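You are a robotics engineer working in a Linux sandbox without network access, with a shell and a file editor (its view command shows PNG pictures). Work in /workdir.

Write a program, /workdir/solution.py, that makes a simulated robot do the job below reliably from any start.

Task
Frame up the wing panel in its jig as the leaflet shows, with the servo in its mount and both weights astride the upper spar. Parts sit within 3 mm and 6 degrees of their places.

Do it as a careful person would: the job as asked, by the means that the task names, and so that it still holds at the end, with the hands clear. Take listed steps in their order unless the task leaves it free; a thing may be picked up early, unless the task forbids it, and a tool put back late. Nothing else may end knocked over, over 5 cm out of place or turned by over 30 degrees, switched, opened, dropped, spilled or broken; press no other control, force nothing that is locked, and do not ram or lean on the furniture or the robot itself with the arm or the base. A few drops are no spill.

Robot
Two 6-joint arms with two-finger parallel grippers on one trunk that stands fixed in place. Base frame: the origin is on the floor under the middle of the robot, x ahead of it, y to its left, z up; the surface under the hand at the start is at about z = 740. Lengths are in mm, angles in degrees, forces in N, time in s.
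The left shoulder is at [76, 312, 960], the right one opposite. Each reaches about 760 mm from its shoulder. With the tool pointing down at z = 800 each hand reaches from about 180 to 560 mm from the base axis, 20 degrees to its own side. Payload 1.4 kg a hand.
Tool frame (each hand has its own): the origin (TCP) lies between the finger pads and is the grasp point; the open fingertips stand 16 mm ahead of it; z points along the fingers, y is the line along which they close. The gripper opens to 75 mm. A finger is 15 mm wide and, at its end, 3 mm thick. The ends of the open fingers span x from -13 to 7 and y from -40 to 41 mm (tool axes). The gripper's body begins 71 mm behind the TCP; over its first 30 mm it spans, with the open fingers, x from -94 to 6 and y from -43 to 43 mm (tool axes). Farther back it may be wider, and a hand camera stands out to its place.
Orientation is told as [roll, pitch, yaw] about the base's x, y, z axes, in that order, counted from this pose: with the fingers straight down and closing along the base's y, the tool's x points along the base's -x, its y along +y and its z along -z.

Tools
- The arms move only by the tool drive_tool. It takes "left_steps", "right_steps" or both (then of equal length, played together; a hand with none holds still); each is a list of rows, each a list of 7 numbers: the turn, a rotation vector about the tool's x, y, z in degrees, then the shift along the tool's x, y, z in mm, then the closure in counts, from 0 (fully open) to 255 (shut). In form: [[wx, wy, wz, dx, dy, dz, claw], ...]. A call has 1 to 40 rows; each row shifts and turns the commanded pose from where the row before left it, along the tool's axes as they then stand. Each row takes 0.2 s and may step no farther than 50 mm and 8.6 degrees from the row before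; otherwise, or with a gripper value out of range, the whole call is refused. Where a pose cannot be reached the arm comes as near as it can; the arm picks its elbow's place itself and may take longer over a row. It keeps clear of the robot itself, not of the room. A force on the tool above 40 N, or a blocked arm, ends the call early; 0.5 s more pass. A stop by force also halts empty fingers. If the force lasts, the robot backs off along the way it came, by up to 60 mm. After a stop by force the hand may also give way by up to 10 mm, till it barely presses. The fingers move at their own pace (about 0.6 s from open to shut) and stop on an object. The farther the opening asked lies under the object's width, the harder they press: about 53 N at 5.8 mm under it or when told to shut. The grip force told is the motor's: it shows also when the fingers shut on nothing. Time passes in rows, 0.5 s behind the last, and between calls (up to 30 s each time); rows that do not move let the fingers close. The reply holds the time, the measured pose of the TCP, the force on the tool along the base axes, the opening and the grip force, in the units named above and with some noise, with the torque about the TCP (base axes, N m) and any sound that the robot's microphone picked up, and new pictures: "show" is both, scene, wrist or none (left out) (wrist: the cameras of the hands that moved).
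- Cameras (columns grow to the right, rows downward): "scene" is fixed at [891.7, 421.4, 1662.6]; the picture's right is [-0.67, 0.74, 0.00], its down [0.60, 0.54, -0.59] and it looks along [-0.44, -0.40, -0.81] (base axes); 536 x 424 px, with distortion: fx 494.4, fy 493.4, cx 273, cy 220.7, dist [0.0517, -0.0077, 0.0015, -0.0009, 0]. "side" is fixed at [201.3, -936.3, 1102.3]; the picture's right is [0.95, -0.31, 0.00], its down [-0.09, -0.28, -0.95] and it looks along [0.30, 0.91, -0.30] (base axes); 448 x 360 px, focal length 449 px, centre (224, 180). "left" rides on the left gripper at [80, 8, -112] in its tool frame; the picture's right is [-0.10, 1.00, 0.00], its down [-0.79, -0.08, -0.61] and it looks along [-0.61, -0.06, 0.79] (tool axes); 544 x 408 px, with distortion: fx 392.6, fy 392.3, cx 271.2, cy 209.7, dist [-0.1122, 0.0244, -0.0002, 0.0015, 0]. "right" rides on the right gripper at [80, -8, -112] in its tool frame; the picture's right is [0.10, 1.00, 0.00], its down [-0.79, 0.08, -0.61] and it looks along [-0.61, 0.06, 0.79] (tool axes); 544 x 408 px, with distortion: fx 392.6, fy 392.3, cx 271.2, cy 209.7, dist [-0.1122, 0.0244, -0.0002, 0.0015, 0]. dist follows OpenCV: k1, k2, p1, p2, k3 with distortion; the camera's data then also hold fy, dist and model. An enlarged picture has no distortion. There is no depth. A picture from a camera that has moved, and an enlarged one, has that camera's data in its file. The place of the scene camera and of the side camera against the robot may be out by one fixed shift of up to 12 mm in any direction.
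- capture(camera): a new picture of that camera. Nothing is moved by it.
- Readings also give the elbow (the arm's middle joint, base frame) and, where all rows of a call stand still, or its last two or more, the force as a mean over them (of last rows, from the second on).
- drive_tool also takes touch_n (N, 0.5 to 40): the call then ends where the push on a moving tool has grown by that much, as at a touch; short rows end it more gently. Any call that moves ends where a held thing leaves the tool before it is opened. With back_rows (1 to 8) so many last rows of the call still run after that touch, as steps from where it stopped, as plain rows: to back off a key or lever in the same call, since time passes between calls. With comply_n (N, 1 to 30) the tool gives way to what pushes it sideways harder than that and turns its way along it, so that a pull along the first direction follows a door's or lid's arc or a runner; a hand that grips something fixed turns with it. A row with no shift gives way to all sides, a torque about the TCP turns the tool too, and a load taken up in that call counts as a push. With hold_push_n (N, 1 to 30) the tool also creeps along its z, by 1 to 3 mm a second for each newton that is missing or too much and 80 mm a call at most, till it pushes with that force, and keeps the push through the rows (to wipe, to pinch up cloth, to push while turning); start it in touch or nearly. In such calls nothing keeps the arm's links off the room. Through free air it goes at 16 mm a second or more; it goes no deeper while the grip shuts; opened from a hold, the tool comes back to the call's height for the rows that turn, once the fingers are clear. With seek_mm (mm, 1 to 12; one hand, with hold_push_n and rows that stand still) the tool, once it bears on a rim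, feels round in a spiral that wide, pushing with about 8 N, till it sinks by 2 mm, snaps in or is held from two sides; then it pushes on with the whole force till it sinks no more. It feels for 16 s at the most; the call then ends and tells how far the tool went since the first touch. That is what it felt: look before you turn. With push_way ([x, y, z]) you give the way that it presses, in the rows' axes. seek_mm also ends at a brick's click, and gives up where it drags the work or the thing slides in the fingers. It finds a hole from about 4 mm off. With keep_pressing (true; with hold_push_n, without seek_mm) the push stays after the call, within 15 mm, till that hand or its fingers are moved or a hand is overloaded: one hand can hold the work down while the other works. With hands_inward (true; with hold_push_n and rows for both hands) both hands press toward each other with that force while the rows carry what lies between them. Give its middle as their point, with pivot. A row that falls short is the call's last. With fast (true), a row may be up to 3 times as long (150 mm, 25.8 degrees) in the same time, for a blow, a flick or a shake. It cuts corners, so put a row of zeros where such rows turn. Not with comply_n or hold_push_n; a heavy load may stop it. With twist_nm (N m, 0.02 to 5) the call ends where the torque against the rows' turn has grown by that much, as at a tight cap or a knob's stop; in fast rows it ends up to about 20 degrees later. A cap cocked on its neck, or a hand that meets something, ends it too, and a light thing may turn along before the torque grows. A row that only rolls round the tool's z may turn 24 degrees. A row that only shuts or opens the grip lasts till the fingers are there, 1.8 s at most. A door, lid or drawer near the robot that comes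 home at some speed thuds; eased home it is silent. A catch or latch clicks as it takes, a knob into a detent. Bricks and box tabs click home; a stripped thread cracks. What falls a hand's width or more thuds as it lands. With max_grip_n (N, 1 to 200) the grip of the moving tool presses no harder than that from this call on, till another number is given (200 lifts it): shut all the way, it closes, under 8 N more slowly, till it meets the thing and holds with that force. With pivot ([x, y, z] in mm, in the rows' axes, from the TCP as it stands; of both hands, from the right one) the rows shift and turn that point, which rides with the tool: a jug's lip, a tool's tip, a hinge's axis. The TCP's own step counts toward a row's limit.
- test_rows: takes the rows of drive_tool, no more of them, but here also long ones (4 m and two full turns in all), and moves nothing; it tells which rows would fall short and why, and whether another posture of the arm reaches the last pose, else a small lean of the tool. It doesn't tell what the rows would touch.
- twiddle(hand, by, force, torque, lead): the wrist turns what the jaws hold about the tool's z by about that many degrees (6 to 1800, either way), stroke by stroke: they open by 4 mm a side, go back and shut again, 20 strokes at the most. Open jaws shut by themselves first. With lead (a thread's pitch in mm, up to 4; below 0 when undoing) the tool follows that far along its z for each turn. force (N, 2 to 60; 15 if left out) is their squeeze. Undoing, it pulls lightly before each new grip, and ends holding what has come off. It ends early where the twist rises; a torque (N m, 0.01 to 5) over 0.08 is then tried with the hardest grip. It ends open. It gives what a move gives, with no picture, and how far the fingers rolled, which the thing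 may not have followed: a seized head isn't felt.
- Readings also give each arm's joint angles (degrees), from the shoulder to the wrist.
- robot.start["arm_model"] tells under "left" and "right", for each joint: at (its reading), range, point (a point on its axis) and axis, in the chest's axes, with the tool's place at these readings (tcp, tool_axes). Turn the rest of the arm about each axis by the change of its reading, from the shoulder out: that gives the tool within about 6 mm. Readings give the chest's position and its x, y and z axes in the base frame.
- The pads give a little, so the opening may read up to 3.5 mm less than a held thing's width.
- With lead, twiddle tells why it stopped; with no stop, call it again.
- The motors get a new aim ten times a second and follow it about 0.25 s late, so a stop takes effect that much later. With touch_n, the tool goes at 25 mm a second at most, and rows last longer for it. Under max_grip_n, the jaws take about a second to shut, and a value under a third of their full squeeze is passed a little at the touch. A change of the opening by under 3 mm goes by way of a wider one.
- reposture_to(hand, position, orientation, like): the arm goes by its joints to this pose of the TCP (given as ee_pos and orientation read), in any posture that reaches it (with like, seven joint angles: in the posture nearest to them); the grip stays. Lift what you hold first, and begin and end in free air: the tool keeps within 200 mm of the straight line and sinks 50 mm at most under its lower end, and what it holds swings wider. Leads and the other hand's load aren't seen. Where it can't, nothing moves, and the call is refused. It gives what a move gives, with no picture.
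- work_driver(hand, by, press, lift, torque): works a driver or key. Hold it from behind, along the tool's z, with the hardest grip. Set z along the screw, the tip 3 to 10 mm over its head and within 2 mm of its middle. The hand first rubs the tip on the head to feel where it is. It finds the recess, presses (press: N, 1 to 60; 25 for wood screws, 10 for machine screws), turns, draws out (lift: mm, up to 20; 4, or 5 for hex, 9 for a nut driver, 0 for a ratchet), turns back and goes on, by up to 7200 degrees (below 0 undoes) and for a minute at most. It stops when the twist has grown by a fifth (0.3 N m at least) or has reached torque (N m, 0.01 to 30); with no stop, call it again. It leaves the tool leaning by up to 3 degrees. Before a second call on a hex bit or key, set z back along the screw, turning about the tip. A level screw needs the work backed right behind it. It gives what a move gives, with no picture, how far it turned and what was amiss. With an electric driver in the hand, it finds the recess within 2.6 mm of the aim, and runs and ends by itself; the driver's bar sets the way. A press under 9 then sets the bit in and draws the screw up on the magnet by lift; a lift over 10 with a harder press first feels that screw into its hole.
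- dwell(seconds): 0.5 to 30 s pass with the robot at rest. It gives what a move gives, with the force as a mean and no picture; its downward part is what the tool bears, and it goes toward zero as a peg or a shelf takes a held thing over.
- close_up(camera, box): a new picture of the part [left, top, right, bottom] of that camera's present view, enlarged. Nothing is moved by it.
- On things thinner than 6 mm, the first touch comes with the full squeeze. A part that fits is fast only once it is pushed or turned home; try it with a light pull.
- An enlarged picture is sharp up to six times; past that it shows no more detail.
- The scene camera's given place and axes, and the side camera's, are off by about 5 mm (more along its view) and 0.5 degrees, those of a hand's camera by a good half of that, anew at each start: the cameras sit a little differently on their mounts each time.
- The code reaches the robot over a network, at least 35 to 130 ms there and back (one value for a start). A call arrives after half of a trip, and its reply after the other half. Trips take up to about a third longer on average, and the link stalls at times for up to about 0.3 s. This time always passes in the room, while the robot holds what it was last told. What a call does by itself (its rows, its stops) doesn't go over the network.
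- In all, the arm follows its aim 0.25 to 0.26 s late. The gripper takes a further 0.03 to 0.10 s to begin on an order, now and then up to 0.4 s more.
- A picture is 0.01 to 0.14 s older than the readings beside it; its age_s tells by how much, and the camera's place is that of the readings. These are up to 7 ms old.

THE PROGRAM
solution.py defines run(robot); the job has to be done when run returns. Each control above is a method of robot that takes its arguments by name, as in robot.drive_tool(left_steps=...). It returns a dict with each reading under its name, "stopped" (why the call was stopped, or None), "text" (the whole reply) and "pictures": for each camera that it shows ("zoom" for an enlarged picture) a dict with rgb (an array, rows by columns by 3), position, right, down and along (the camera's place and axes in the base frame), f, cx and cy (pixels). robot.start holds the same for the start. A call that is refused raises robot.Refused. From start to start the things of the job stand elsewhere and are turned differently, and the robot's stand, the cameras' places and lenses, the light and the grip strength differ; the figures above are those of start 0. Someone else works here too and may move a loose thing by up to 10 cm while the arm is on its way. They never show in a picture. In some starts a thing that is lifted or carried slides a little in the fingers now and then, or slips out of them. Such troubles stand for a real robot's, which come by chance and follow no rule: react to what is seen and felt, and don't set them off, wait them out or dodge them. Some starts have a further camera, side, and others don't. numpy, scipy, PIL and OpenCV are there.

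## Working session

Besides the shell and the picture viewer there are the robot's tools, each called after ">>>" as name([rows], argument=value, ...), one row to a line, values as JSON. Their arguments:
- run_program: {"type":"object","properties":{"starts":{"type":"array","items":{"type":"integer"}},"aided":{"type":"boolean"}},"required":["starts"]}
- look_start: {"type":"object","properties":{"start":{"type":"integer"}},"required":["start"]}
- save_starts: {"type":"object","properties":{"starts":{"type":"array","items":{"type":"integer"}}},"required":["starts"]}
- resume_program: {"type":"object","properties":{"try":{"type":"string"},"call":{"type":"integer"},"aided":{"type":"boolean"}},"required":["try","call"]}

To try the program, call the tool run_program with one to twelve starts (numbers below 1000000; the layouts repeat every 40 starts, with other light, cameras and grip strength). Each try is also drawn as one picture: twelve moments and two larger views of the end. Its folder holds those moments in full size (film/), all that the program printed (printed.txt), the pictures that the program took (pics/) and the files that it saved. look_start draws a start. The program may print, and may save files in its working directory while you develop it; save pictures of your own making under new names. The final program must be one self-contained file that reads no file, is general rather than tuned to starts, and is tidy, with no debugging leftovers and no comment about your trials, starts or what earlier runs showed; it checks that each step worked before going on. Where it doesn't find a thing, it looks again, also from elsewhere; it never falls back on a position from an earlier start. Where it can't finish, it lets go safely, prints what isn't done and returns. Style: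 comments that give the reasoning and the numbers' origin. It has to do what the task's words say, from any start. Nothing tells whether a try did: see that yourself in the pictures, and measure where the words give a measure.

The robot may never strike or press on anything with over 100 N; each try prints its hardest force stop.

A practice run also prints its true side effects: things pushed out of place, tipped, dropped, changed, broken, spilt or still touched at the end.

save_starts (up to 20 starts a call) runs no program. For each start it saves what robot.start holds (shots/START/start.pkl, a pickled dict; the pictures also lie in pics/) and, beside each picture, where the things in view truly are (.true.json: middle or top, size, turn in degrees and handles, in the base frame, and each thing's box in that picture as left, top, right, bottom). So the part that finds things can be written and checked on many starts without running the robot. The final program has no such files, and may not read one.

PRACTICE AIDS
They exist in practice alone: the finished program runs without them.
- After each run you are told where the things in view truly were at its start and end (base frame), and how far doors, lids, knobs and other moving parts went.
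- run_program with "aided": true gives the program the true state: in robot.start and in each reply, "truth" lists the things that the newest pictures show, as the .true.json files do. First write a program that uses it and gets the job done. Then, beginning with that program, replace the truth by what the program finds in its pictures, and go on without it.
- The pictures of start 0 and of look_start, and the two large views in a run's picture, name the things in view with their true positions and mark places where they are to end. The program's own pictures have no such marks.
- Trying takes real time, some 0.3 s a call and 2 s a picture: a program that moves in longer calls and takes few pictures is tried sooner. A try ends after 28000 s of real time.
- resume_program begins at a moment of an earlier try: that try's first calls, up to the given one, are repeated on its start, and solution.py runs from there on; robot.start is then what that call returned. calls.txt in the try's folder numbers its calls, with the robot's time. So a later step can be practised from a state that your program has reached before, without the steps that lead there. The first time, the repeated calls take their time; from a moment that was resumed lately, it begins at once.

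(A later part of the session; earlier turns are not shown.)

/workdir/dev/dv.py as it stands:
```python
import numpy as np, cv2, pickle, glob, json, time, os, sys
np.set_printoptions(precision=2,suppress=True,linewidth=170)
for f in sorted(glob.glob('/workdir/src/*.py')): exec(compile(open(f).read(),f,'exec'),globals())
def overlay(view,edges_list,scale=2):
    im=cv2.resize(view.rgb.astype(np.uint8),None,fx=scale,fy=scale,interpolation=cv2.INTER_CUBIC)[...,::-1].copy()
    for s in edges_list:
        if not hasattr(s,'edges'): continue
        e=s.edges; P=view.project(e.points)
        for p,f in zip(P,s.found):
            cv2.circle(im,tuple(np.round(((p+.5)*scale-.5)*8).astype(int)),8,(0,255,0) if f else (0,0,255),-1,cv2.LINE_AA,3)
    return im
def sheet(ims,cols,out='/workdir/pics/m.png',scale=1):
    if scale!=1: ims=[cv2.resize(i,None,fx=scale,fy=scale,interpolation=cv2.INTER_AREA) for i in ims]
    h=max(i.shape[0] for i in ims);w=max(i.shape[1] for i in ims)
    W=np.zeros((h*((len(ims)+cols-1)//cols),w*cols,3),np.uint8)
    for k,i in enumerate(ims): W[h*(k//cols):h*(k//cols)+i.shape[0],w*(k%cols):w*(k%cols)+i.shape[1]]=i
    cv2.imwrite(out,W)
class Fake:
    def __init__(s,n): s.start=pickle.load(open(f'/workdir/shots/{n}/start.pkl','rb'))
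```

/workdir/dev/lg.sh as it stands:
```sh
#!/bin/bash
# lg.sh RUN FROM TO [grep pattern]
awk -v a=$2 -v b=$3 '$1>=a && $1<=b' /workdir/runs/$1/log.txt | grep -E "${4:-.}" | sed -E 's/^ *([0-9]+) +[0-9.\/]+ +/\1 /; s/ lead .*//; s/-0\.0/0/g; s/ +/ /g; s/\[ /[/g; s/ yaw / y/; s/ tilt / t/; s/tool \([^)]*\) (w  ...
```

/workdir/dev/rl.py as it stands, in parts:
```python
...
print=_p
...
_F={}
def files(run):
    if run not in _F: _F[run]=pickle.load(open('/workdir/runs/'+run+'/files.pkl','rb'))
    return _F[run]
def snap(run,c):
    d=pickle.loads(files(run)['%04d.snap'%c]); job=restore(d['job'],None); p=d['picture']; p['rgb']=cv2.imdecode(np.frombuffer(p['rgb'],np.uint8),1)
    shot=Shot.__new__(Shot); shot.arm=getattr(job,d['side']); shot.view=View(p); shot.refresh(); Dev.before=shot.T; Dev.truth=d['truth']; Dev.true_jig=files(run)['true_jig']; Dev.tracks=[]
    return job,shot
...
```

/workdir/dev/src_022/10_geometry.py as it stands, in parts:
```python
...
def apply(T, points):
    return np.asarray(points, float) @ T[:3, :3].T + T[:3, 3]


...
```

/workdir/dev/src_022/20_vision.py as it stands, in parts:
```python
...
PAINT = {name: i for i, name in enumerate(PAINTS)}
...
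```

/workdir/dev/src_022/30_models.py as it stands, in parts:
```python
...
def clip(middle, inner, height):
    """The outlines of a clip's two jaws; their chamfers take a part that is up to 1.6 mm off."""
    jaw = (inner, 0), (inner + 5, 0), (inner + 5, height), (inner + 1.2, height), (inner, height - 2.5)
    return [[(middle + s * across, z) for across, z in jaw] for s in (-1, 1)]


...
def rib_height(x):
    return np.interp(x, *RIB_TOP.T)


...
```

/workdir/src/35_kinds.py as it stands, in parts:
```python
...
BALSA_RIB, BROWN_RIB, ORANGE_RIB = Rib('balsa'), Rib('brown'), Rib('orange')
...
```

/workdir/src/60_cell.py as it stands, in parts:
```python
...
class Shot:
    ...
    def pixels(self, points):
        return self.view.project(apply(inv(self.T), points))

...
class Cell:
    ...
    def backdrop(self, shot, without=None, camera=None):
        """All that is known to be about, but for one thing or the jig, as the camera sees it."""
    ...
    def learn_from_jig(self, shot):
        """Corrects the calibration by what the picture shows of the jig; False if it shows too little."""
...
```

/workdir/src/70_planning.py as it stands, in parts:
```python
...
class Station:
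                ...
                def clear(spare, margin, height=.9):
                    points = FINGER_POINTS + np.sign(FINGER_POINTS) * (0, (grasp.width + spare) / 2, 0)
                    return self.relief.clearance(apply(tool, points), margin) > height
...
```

```bash
cd /workdir; cat dev/ov.py dev/crop.py dev/rl.py dev/build.py dev/sub.py; ls runs/024_start12 runs/024_start12/pics | head -30
```

```text
"""ov.py RUN call [call...]  -> pics/m.png with the overlays (or raw pictures) of these calls"""
import sys, pickle, cv2, numpy as np, glob
d='/workdir/runs/'+sys.argv[1]; F=pickle.load(open(d+'/files.pkl','rb')); ims=[]
for c in sys.argv[2:]:
    raw=c.endswith('r'); c=int(c.rstrip('r'))
    k=[] if raw else [k for k in F if k.startswith('%04d_'%c)]
    if k: ims.append(cv2.imdecode(np.frombuffer(F[k[-1]],np.uint8),1))
    else:
        im=cv2.imdecode(np.frombuffer(pickle.loads(F['%04d.snap'%c])['picture']['rgb'],np.uint8),1)[...,::-1]
        im=cv2.resize(im,None,fx=1.5,fy=1.5,interpolation=cv2.INTER_CUBIC); cv2.putText(im,str(c),(5,22),0,.7,(0,255,255),2); ims.append(im)
cols=1 if len(ims)==1 else 2 if len(ims)<=4 else 3
if len(ims)>4: ims=[cv2.resize(i,None,fx=2/3,fy=2/3,interpolation=cv2.INTER_AREA) for i in ims]
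h=max(i.shape[0] for i in ims);w=max(i.shape[1] for i in ims)
W=np.zeros((h*((len(ims)+cols-1)//cols),w*cols,3),np.uint8)
for k,i in enumerate(ims): W[h*(k//cols):h*(k//cols)+i.shape[0],w*(k%cols):w*(k%cols)+i.shape[1]]=i
cv2.imwrite('/workdir/pics/m.png',W)
"""crop.py RUN x0 y0 x1 y1 scale call... (coordinates in the 1.5x overlay)"""
import sys, pickle, cv2, numpy as np
F=pickle.load(open('/workdir/runs/'+sys.argv[1]+'/files.pkl','rb')); x0,y0,x1,y1=map(int,sys.argv[2:6]); sc=float(sys.argv[6]); ims=[]
for c in sys.argv[7:]:
    raw=c.endswith('r'); c=int(c.rstrip('r'))
    k=[] if raw else [k for k in F if k.startswith('%04d_'%c)]
    if k: im=cv2.imdecode(np.frombuffer(F[k[-1]],np.uint8),1)
    else:
        im=cv2.imdecode(np.frombuffer(pickle.loads(F['%04d.snap'%c])['picture']['rgb'],np.uint8),1)[...,::-1]
        im=cv2.resize(im,None,fx=1.5,fy=1.5,interpolation=cv2.INTER_CUBIC)
    im=cv2.resize(im[y0:y1,x0:x1],None,fx=sc,fy=sc,interpolation=cv2.INTER_CUBIC); cv2.putText(im,str(c),(5,22),0,.7,(0,255,255),2); ims.append(im)
cv2.imwrite('/workdir/pics/m.png',np.hstack(ims))
import sys; sys.path.insert(0,'/workdir/dev')
from dv import *
STOP_AT=99;RESUME=''
_p=print
exec(compile(open('/workdir/dev/hook.py').read(),'hook','exec'),globals())
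print=_p
np.set_printoptions(precision=2,suppress=True,linewidth=190)
_F={}
def files(run):
    if run not in _F: _F[run]=pickle.load(open('/workdir/runs/'+run+'/files.pkl','rb'))
    return _F[run]
def snap(run,c):
    d=pickle.loads(files(run)['%04d.snap'%c]); job=restore(d['job'],None); p=d['picture']; p['rgb']=cv2.imdecode(np.frombuffer(p['rgb'],np.uint8),1)
    shot=Shot.__new__(Shot); shot.arm=getattr(job,d['side']); shot.view=View(p); shot.refresh(); Dev.before=shot.T; Dev.truth=d['truth']; Dev.true_jig=files(run)['true_jig']; Dev.tracks=[]
    return job,shot
def moves(run,side,state='step00.state'):
    """(call, rows of joint aims, q before, q after)"""
    F=files(run); k=sorted(k for k in F if k.endswith('.state'))[0]; job=restore(F[k],None); arm=getattr(job,side); first=Dev.calls; T=arm.aim; q=arm.q; a=arm.aimed; out=[]
    for c,name,k,r in F['replies']:
        if c>first and name=='drive_tool' and side+'_steps' in k:
            aims=[a]
            for row in k[side+'_steps']:
                T=T@from_twist(np.r_[np.array(row[:3])*DEG,row[3:6]]); a=arm.chain.solve(T,a)[0]; aims.append(a)
            read=at(*r[side+'_ee_pos'],*r[side+'_orientation'])@pose(TOOL_DOWN); q1=arm.chain.solve(read,np.array(r[side+'_joint angles'])[JOINTS])[0]
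            out.append((c,np.array(aims),q,q1)); q=q1
    return out
"""build.py [final] | [stop=K] [resume=runs/NNN_startS:K]"""
import sys, glob, pickle, base64, zlib
o=dict(a.split('=') if '=' in a else (a,1) for a in sys.argv[1:])
src=''.join(open(f).read() for f in sorted(glob.glob('/workdir/src/*.py')))
if 'final' not in o:
    res=''
    if 'resume' in o:
        d,k=o['resume'].split(':'); F=pickle.load(open(d+'/files.pkl','rb')); blob=F['step%02d.state'%int(k)]
        res=base64.b64encode(zlib.compress(pickle.dumps((blob,F['true_jig'])))).decode(); print('resume at call',pickle.loads(blob)['calls'])
    src+='\nSTOP_AT=%d\nRESUME=%r\n'%(int(o.get('stop',99)),res)+open('/workdir/dev/hook.py').read()
    if 'extra' in o: src+=open(o['extra']).read()
open('/workdir/solution.py','w').write(src); compile(src,'s','exec')
def sub(p,old,new):
    s=open('/workdir/src/'+p).read(); assert s.count(old)==1,(p,old,s.count(old)); open('/workdir/src/'+p,'w').write(s.replace(old,new))
def between(p,a,b,new):
    s=open('/workdir/src/'+p).read(); i=s.index(a); j=s.index(b,i) if b else len(s); open('/workdir/src/'+p,'w').write(s[:i]+new+s[j:])
runs/024_start12:
calls.txt
files.pkl
film
film.png
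log.txt
pics
printed.txt
solution.py

runs/024_start12/pics:
000_left.json
000_left.png
000_right.json
000_right.png
000_scene.json
000_scene.png
000_side.json
000_side.png
004_zoom.json
004_zoom.png
006_zoom.json
006_zoom.png
007_zoom.json
007_zoom.png
010_zoom.json
010_zoom.png
013_zoom.json
013_zoom.png
016_zoom.json
```

```bash
cd /workdir; ls -d runs/0[12]*; cat > /tmp/a.py <<'E'
exec(open('/workdir/dev/rl.py').read())
import glob
for d in sorted(glob.glob('/workdir/runs/02*')):
    run=d.split('/')[-1]
    try: F=files(run)
    except Exception as e: print(run,'x'); continue
    ks=sorted(int(k[:4]) for k in F if k.endswith('.snap'))
    st=pickle.loads(F['step00.state'])['calls'] if 'step00.state' in F else None
    if st is None: continue
    for c in [k for k in ks if k<=st][-3:]:
        job,shot=snap(run,c)
        if len(job.things)==9 and all(t.kind is BALSA_RIB for t in job.things):
            job.learn_from_jig(shot)
            x = np.r_[-72:-62:3, -49:-33:3, 40:72:4]; tops=np.c_[x,0*x,rib_height(x)]
            hues, paint = np.dstack(shot.view.hues()), job.backdrop(shot).paint
            out=[]
            for rib in job.things:
                column, row = np.clip(shot.pixels(apply(rib.T, tops)).round(), 0, np.array(paint.shape[::-1]) - 1).astype(int).T
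                s=hues[row,column][paint[row,column]==PAINT['balsa']]
                out.append('%.2f %.2f %3.0f'%tuple(np.median(s,0)) if len(s)>=10 else '-')
            print(run,c,' | '.join(out),'mat %.0f'%np.median(hues[paint==PAINT['mat'],2]))
    _F.clear()
E
python3 /tmp/a.py; python3 dev/ov.py 024_start12 19r 21r 141
```

```text
runs/010_start0
runs/011_start0
runs/012_start2
runs/012_start4
runs/013_start13
runs/013_start2
runs/013_start6
runs/014_start0
runs/015_start2
runs/016_start0
runs/017_start0
runs/018_start0
runs/019_start0
runs/020_start0
runs/021_start0
runs/021_start10
runs/021_start16
runs/021_start2
runs/021_start3
runs/021_start8
runs/022_start0
runs/022_start10
runs/022_start16
runs/022_start2
runs/022_start3
runs/022_start8
runs/023_start0
runs/023_start1
runs/023_start12
runs/023_start13
runs/023_start16
runs/023_start3
runs/023_start8
runs/024_start0
runs/024_start1
runs/024_start12
runs/024_start13
runs/024_start16
runs/024_start3
runs/024_start8
020_start0 17 0.06 -0.04 251 | 0.27 -0.40 193 | 0.28 -0.21 169 | 0.06 -0.05 252 | 0.06 -0.07 250 | 0.40 -0.52 171 | 0.06 -0.12 237 | 0.36 -0.33 138 | 0.07 -0.16 230 mat 149
021_start0 17 0.06 -0.05 252 | 0.27 -0.40 193 | 0.29 -0.21 169 | 0.06 -0.05 252 | 0.06 -0.08 250 | 0.40 -0.54 170 | 0.06 -0.12 237 | 0.36 -0.32 140 | 0.07 -0.15 232 mat 150
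021_start10 17 0.03 -0.08 237 | 0.32 -0.42 172 | 0.30 -0.24 142 | 0.04 -0.09 236 | 0.05 -0.12 228 | 0.43 -0.49 151 | 0.05 -0.13 215 | 0.37 -0.31 120 | 0.06 -0.17 208 mat 126
021_start16 17 0.00 -0.04 246 | 0.23 -0.30 195 | 0.26 -0.22 166 | 0.00 -0.04 248 | 0.02 -0.07 243 | 0.36 -0.47 167 | 0.03 -0.11 228 | 0.36 -0.34 138 | 0.04 -0.14 224 mat 150
021_start2 17 0.03 -0.06 235 | 0.27 -0.37 177 | 0.29 -0.22 147 | 0.03 -0.07 236 | 0.04 -0.09 228 | 0.39 -0.48 154 | 0.04 -0.11 220 | 0.37 -0.34 126 | 0.05 -0.14 213 mat 130
021_start3 17 0.03 -0.05 230 | 0.27 -0.35 174 | 0.28 -0.22 149 | 0.03 -0.06 228 | 0.03 -0.09 223 | 0.39 -0.43 150 | 0.03 -0.10 216 | 0.36 -0.31 121 | 0.05 -0.14 205 mat 134
021_start8 17 0.02 -0.06 213 | 0.25 -0.35 163 | 0.29 -0.23 138 | 0.02 -0.06 217 | 0.03 -0.08 212 | 0.36 -0.51 146 | 0.04 -0.11 199 | 0.35 -0.30 118 | 0.06 -0.15 195 mat 120
022_start0 17 0.06 -0.03 254 | 0.21 -0.40 202 | 0.28 -0.20 181 | 0.06 -0.03 254 | 0.06 -0.03 253 | 0.38 -0.53 180 | 0.06 -0.09 249 | 0.37 -0.32 148 | 0.06 -0.14 243 mat 158
022_start10 17 0.02 -0.06 247 | 0.30 -0.42 183 | 0.31 -0.24 154 | 0.02 -0.08 245 | 0.03 -0.11 241 | 0.43 -0.50 160 | 0.05 -0.14 228 | 0.39 -0.35 129 | 0.07 -0.17 221 mat 133
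022_start16 17 0.01 -0.04 243 | 0.23 -0.32 192 | 0.28 -0.22 163 | 0.00 -0.04 246 | 0.02 -0.07 243 | 0.37 -0.49 166 | 0.03 -0.11 228 | 0.36 -0.33 137 | 0.04 -0.14 224 mat 148
022_start2 17 0.03 -0.06 240 | 0.28 -0.37 179 | 0.28 -0.22 150 | 0.03 -0.07 240 | 0.04 -0.09 233 | 0.40 -0.47 155 | 0.04 -0.11 223 | 0.38 -0.35 128 | 0.05 -0.15 215 mat 133
022_start3 17 0.03 -0.07 219 | 0.28 -0.38 167 | 0.28 -0.23 141 | 0.03 -0.07 219 | 0.04 -0.09 213 | 0.41 -0.43 142 | 0.04 -0.10 207 | 0.36 -0.33 115 | 0.05 -0.15 198 mat 127
022_start8 17 0.02 -0.06 215 | 0.24 -0.34 167 | 0.28 -0.22 140 | 0.02 -0.05 218 | 0.04 -0.07 215 | 0.38 -0.50 146 | 0.04 -0.12 200 | 0.35 -0.31 119 | 0.05 -0.16 196 mat 119
023_start0 17 0.06 -0.03 253 | 0.22 -0.41 201 | 0.28 -0.20 179 | 0.06 -0.03 253 | 0.06 -0.03 254 | 0.38 -0.53 179 | 0.06 -0.10 248 | 0.37 -0.32 147 | 0.06 -0.15 243 mat 157
023_start1 17 0.02 -0.05 222 | 0.27 -0.36 168 | 0.28 -0.22 143 | 0.03 -0.06 221 | 0.03 -0.10 214 | 0.41 -0.51 142 | 0.03 -0.11 207 | 0.38 -0.37 115 | 0.05 -0.18 198 mat 119
023_start12 17 -0.07 -0.02 246 | 0.14 -0.32 195 | 0.26 -0.22 178 | -0.07 -0.02 248 | -0.07 -0.06 244 | 0.32 -0.45 174 | -0.04 -0.09 237 | 0.37 -0.36 149 | -0.03 -0.12 233 mat 156
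023_start13 17 0.00 -0.04 210 | 0.25 -0.33 160 | 0.28 -0.22 132 | 0.00 -0.05 211 | 0.02 -0.08 204 | 0.39 -0.52 136 | 0.03 -0.12 190 | 0.37 -0.35 112 | 0.04 -0.15 189 mat 117
023_start16 17 0.00 -0.05 246 | 0.23 -0.31 193 | 0.28 -0.23 164 | 0.00 -0.04 247 | 0.02 -0.07 243 | 0.36 -0.47 166 | 0.03 -0.11 229 | 0.36 -0.32 138 | 0.04 -0.15 223 mat 150
023_start3 17 0.03 -0.06 220 | 0.27 -0.38 168 | 0.28 -0.22 143 | 0.03 -0.07 219 | 0.04 -0.10 214 | 0.41 -0.44 143 | 0.04 -0.10 206 | 0.37 -0.33 114 | 0.05 -0.15 198 mat 128
023_start8 17 0.03 -0.06 214 | 0.25 -0.36 168 | 0.29 -0.22 138 | 0.02 -0.06 218 | 0.03 -0.08 213 | 0.38 -0.51 145 | 0.04 -0.12 198 | 0.36 -0.32 118 | 0.06 -0.16 195 mat 117
024_start0 17 0.06 -0.03 253 | 0.20 -0.39 203 | 0.28 -0.20 182 | 0.06 -0.03 254 | 0.06 -0.04 253 | 0.37 -0.52 182 | 0.06 -0.09 248 | 0.36 -0.32 149 | 0.06 -0.14 243 mat 160
024_start1 17 0.02 -0.05 222 | 0.27 -0.35 169 | 0.28 -0.22 145 | 0.02 -0.05 222 | 0.03 -0.09 216 | 0.40 -0.50 144 | 0.03 -0.11 204 | 0.38 -0.36 115 | 0.05 -0.15 199 mat 121
024_start12 17 -0.07 -0.02 248 | 0.14 -0.32 196 | 0.26 -0.22 177 | -0.07 -0.02 247 | -0.07 -0.05 245 | 0.31 -0.47 177 | -0.04 -0.08 238 | 0.37 -0.33 149 | -0.03 -0.12 232 mat 156
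024_start13 17 0.00 -0.04 211 | 0.24 -0.34 162 | 0.28 -0.22 133 | 0.00 -0.04 212 | 0.01 -0.07 205 | 0.38 -0.51 138 | 0.03 -0.12 192 | 0.37 -0.35 113 | 0.04 -0.15 190 mat 117
024_start16 17 0.00 -0.04 243 | 0.22 -0.31 194 | 0.27 -0.21 163 | 0.00 -0.04 248 | 0.02 -0.07 244 | 0.36 -0.48 167 | 0.03 -0.11 227 | 0.36 -0.31 137 | 0.04 -0.15 224 mat 149
024_start3 17 0.03 -0.06 220 | 0.28 -0.37 169 | 0.29 -0.22 142 | 0.03 -0.06 221 | 0.04 -0.09 213 | 0.41 -0.44 143 | 0.04 -0.10 207 | 0.37 -0.33 115 | 0.05 -0.15 198 mat 128
024_start8 17 0.03 -0.05 214 | 0.25 -0.36 164 | 0.29 -0.22 139 | 0.02 -0.06 217 | 0.03 -0.08 213 | 0.38 -0.51 145 | 0.04 -0.12 199 | 0.36 -0.32 118 | 0.06 -0.15 195 mat 119
```

View /workdir/pics/m.png

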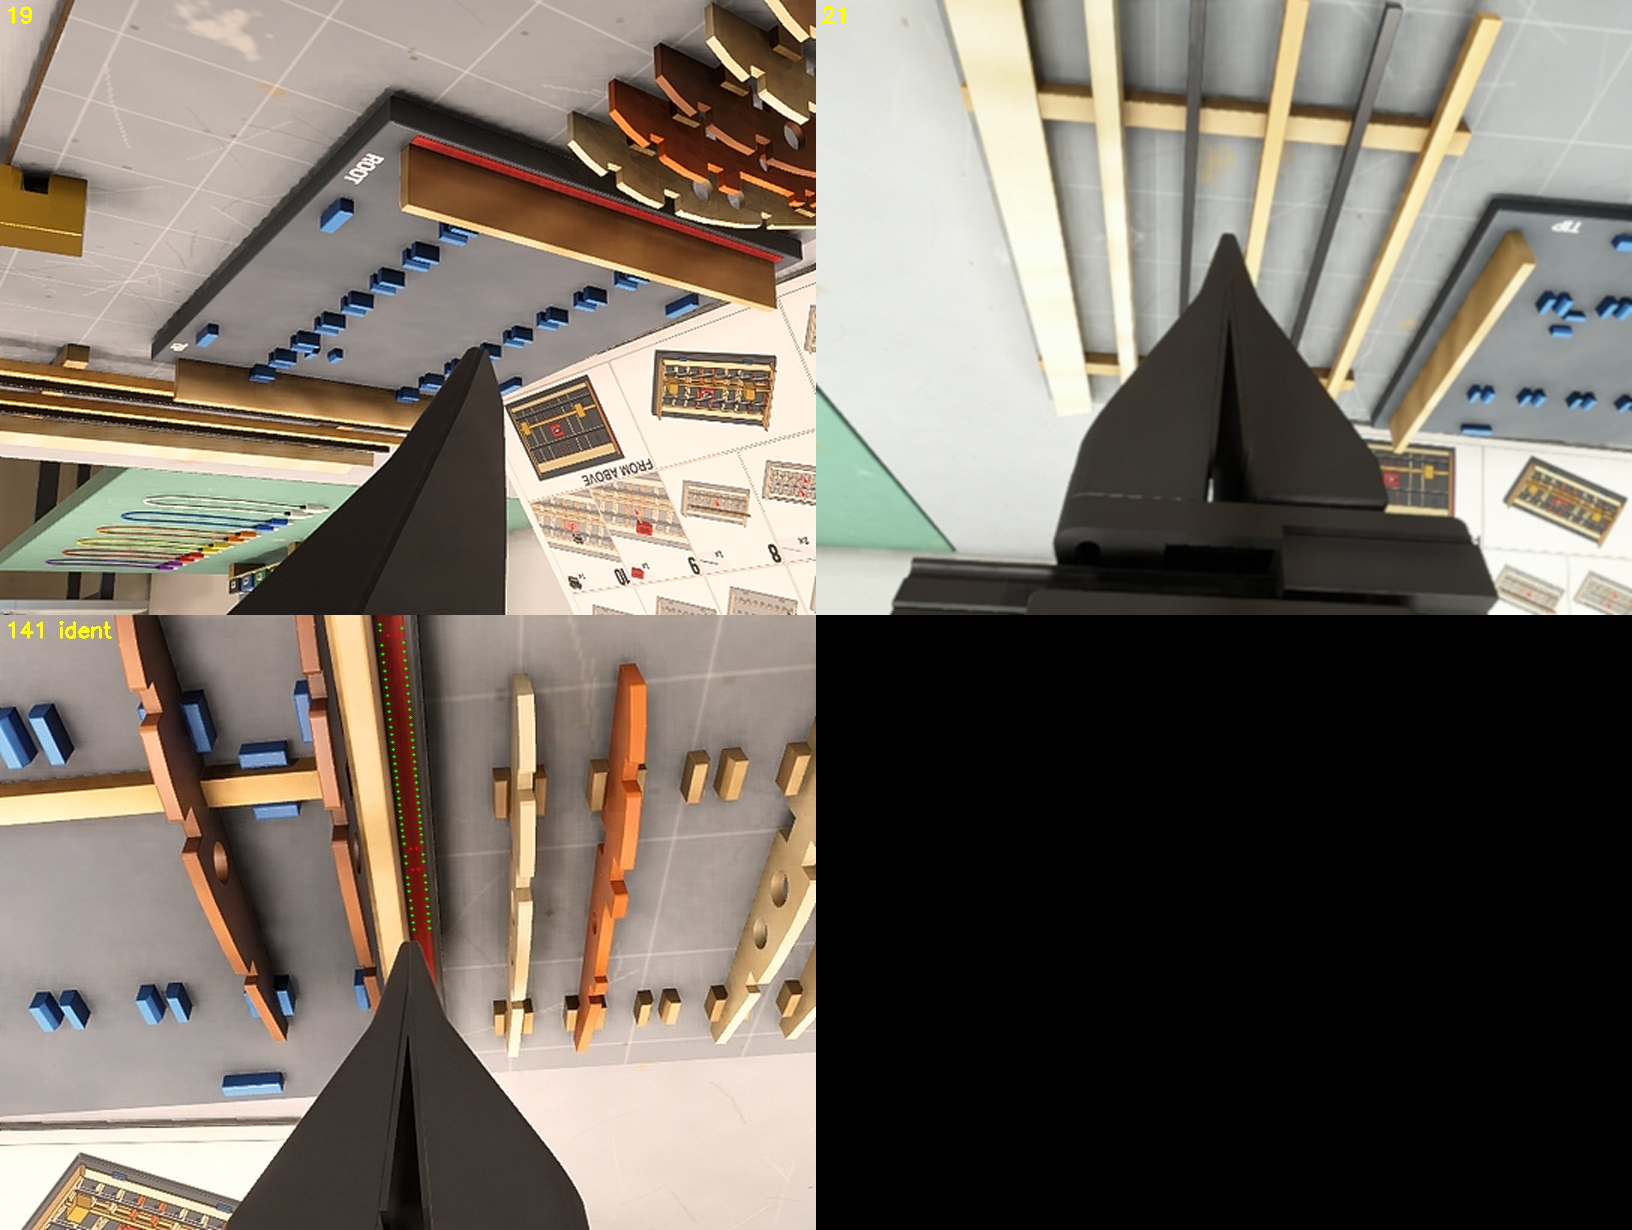

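```bash
cd /workdir; dev/lg.sh 024_start16 272 300 | grep -v leads| head -50; echo; dev/lg.sh 024_start16 300 346 'identify|PRINT'; echo; dev/lg.sh 024_start1 236 250 'identify|PRINT|leads'; dev/lg.sh 024_start3 270 330 'identify|PRINT'; dev/lg.sh 024_start0 364 395 'identify|PRINT'
```

```text
272 look r 0.95 656 [-0.9 0.5 -0.1]
272 locate r leading edge T 0.89 118 [103|112] (-81.6 -0.1 0.1|0 0.1 0.1) TRUE [-82. 0. 6.] y-90.0 t0 off [-0.4 0.1 -0.4]
272 STEP 11 trailing edge pics 129
272 PLAN trailing edge right tip [0. -19. -2.] from (-17.3 -414.0 12.0|0 0 -0.1) to (-25.0 -55.5 41.6|0.0 0.0 -90.0) cost 3.3 final False open 42.0 42.0
272 PICK
273 play r 26 tool (-16.6 -415.4 31.8|-0.4 0.1 0.1) w 42.5 F [-0.5 0.9 0.1] 
274 look r jig False 0.94 48 [0. 0. 0.]
274 locate r trailing edge T 0.95 141 (-35.7 -414.7 -2.2|0.2 0 89.9) TRUE [-35. -414. 2.] y0.0 t0 off [0.7 0.7 0.3]
275 play r 9 tool (-18.3 -414.6 11.8|0.0 0.1 0) w 42.5 F [-1.2 0.2 1.2] 
276 look r jig False 1.00 20 [0. 0. 0.]
276 locate r trailing edge T 1.00 143 (-36.2 -414.8 -2.6|0.3 0 89.9) TRUE [-35. -414. 2.] y0.0 t0 off [1.1 0.8 0.7]
277 play r 3 tool (-16.7 -414.5 12.0|-0.2 -0.1 0.1) w 25.6 F [7.4 -2. 0.3] 
277 PUT
279 play r 53 w 25.2 F [-2.4 -0.9 0.1] held (-24.5 -39.4 42.5|-0.3 0.1 -0.2)
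280 look r 0.93 214 [-0.5 1.8 1.2]
280 load own T 0.83 63 (-24.3 -38.0 43.1|0 0 -0.2) slid [-0. 0.1 0.2] TRUE [-24. -41. 48.] y-90.0 t1 off [0.3 -3. 1. ]
281 look l 0.75 232 [-0. 0.1 -0. ]
281 load side T 0.86 129 [108|101] (-24.3 -39.8 43.5|-0.3 0 -0.2) slid [-0.3 -1.7 -0.4] TRUE [-24. -41. 48.] y-90.0 t1 off [0.3 -1.3 0.6]
281 LINE_UP
282 play r 6 w 25.2 F [-1.3 0. 0.2] held (-25.9 -38.3 33.3|-0.1 0.1 0.0)
283 look r 0.92 219 [0.4 -0.5 -0.6]
283 load own T 0.99 72 (-24.9 -38.7 32.5|0 0.0 -0.1) slid [-0. 0.1 0.2] TRUE [-25. -40. 37.] y-90.0 t0 off [-0.1 -1.3 0.6]
284 play r 10 w 25.2 F [-2. -1.2 1.4] held (-25.3 -38.5 27.2|-0.2 0 0.1)
284 LET_GO
285 play r 3 tool (-25.0 -56.6 41.8|-0.1 -0.3 -90.0) w 42.1 F [-0.3 -0.9 -0.5] 
285 put -> T
285 CHECK
286 play r 8 tool (-24.8 -56.4 72.1|0.1 -0.4 -89.9) w 42.1 F [-0.3 -0.5 -0.1] 
287 look l 0.80 328 [-0. 0. 0.]
287 locate l trailing edge T 0.94 172 [161|165] (-25.3 -39.0 27.9|0 -0.7 -0.1) TRUE [-25. -40. 32.] y-90.0 t0 off [0.3 -1. 0.2]
287 PLAN trailing edge right tip [0. -57. 3.] from (-25.6 -102.7 45.5|0.8 30.0 -89.7) to (54.0 -63.7 34.9|0.0 30.0 -90.0) cost 4.4 final T open 42.0 42.0
287 PICK
288 play r 16 tool (-26.1 -103.4 62.8|0.8 29.8 -90.0) w 42.1 F [-2.6 0.2 0.8] 
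289 look r 0.94 224 [-0.7 1.6 -0. ]
289 locate r trailing edge T 0.44 48 (-24.7 -39.0 28.0|0 -0.7 0.1) TRUE [-25. -40. 32.] y-90.0 t0 off [-0.3 -1. 0.1]
290 play r 8 tool (-23.9 -103.5 45.9|1.0 30.0 -89.2) w 42.1 F [-1. 0.8 0.8] 
291 look r 0.90 201 [-0. -0.2 -0.1]
291 locate r trailing edge T 0.57 63 (-24.5 -39.0 28.0|0 -0.8 0.1) TRUE [-25. -40. 32.] y-90.0 t0 off [-0.4 -1. 0.1]
292 play r 3 tool (-23.1 -102.0 47.3|1.1 30.2 -88.9) w 25.2 F [3. 0.1 0.1] 
292 PUT
293 STOPPED stopped in row 3 (right hand): the held thing left the tool; the commanded pose is now the measured one
293 PRINT the right arm stopped short: stopped in row 3 (right hand): the held thing left the tool; the commanded pose is now the measured one
293 RECOVER
294 play r 6 tool (-20.5 -102.0 78.0|0.9 31.0 -89.1) w 0.0 F [0.6 0.2 -1.2] 
294 FIND
295 play r 32 tool (-107.5 -45.8 209.7|0.1 -10.0 -0.4) w 0.0 F [-1. -1.3 -1.2] 
296 look r 0.91 582 [-1.1 -0. 0.4]
297 play r 11 tool (-196.5 -45.5 210.1|0.1 -10.2 -0.3) w 0.0 F [0.9 0.4 0.6] 
298 look r 0.92 546 [0.1 0.5 -0.8]
299 play r 10 tool (-54.3 -45.5 187.6|0.2 -20.2 -0.3) w 0.0 F [-0.6 0. -0.6] 

306 identify trailing edge False 0.21 10 None 
308 identify trailing edge False 0.24 8 None 
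315 identify trailing edge False 0.00 0 None 
317 identify trailing edge False 0.53 93 None 
345 identify trailing edge T 0.83 126 (-202.8 -668.1 -30.8|-0.1 -5.4 -90.1) TRUE [-10. -37. 31.] y-86.0 t3 off [192.8 630.7 57.9]
345 PRINT no hand can grip the trailing edge where it lies
346 PRINT Not done: trailing edge, front carbon spar, rear carbon spar, upper spar, servo mount, servo, weight by the root, weight by the tip

240 leads [('red', [-85.0, -687.0], 60), ('dark', [-84.0, -693.0], 237), ('dark', [-109.0, -426.0], 107), ('dark', [-69.0, -643.0], 680), ('dark', [-58.0, -684.0], 145), ('dark', [-76.0, -42
242 leads [('red', [-85.0, -687.0], 60), ('dark', [-84.0, -693.0], 237), ('dark', [-109.0, -426.0], 107), ('dark', [-69.0, -643.0], 680), ('dark', [-58.0, -684.0], 145), ('dark', [-76.0, -42
244 leads [('red', [-85.0, -687.0], 60), ('dark', [-84.0, -693.0], 237), ('dark', [-109.0, -426.0], 107), ('dark', [-69.0, -643.0], 680), ('dark', [-58.0, -684.0], 145), ('dark', [-76.0, -42
246 identify leading edge T 0.89 144 (86.4 -525.5 -55.5|0.1 -6.7 103.7) TRUE [79. -502. -20.] y13.0 t0 off [-7.6 24.2 29.3]
246 PRINT no hand can grip the leading edge where it lies
248 PRINT Not done: leading edge, trailing edge, front carbon spar, rear carbon spar, upper spar, servo mount, servo, weight by the root, weight by the tip
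312 identify leading edge False 0.19 16 None 
314 identify leading edge False 0.42 32 None 
316 identify leading edge False 0.57 99 None 
318 identify leading edge False 0.22 29 None 
321 identify leading edge False 0.54 93 None 
323 identify leading edge False 0.50 58 None 
325 identify leading edge False 0.23 6 None 
327 identify leading edge False 0.32 7 None 
329 identify leading edge T 0.61 97 (81.9 167.8 -1.4|-0.1 -0.7 -90.0) TRUE [-41. -502. -20.] y167.0 t0 off [-122.9 -669.9 -24.9]
329 PRINT no hand can grip the leading edge where it lies
330 PRINT Not done: leading edge, trailing edge, front carbon spar, rear carbon spar, upper spar, servo mount, servo, weight by the root, weight by the tip
374 identify mount False 0.53 38 None 
376 identify mount False 0.00 0 None 
383 identify mount False 0.51 34 None 
385 identify mount T 0.97 145 (-200.8 -178.6 -14.1|-25.6 16.7 121.1) TRUE [-203. -179. -10.] y39.0 t30 off [0.6 -0.4 -0.6]
387 identify servo T 0.89 162 (-163.6 -46.1 -22.5|0.9 0.5 -45.2) TRUE [-203. -179. -10.] y39.0 t30 off [-39.3 -132.7 -1. ]
392 identify weight T 0.92 133 (30.5 492.5 -29.8|-0.1 -1.2 78.4) 
394 identify weight T 1.00 111 (-213.5 103.9 -20.1|-10.3 15.1 139.7) 
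394 PRINT no hand can grip the mount where it lies
395 PRINT Not done: servo mount, servo, weight by the root, weight by the tip
```

```bash
cd /workdir; python3 dev/ov.py 024_start16 284 286 290 292 296r 345
```

```text
Traceback (most recent call last):
  File "/workdir/dev/ov.py", line 9, in <module>
    im=cv2.imdecode(np.frombuffer(pickle.loads(F['%04d.snap'%c])['picture']['rgb'],np.uint8),1)[...,::-1]
                                               ~^^^^^^^^^^^^^^^
KeyError: '0284.snap'
```

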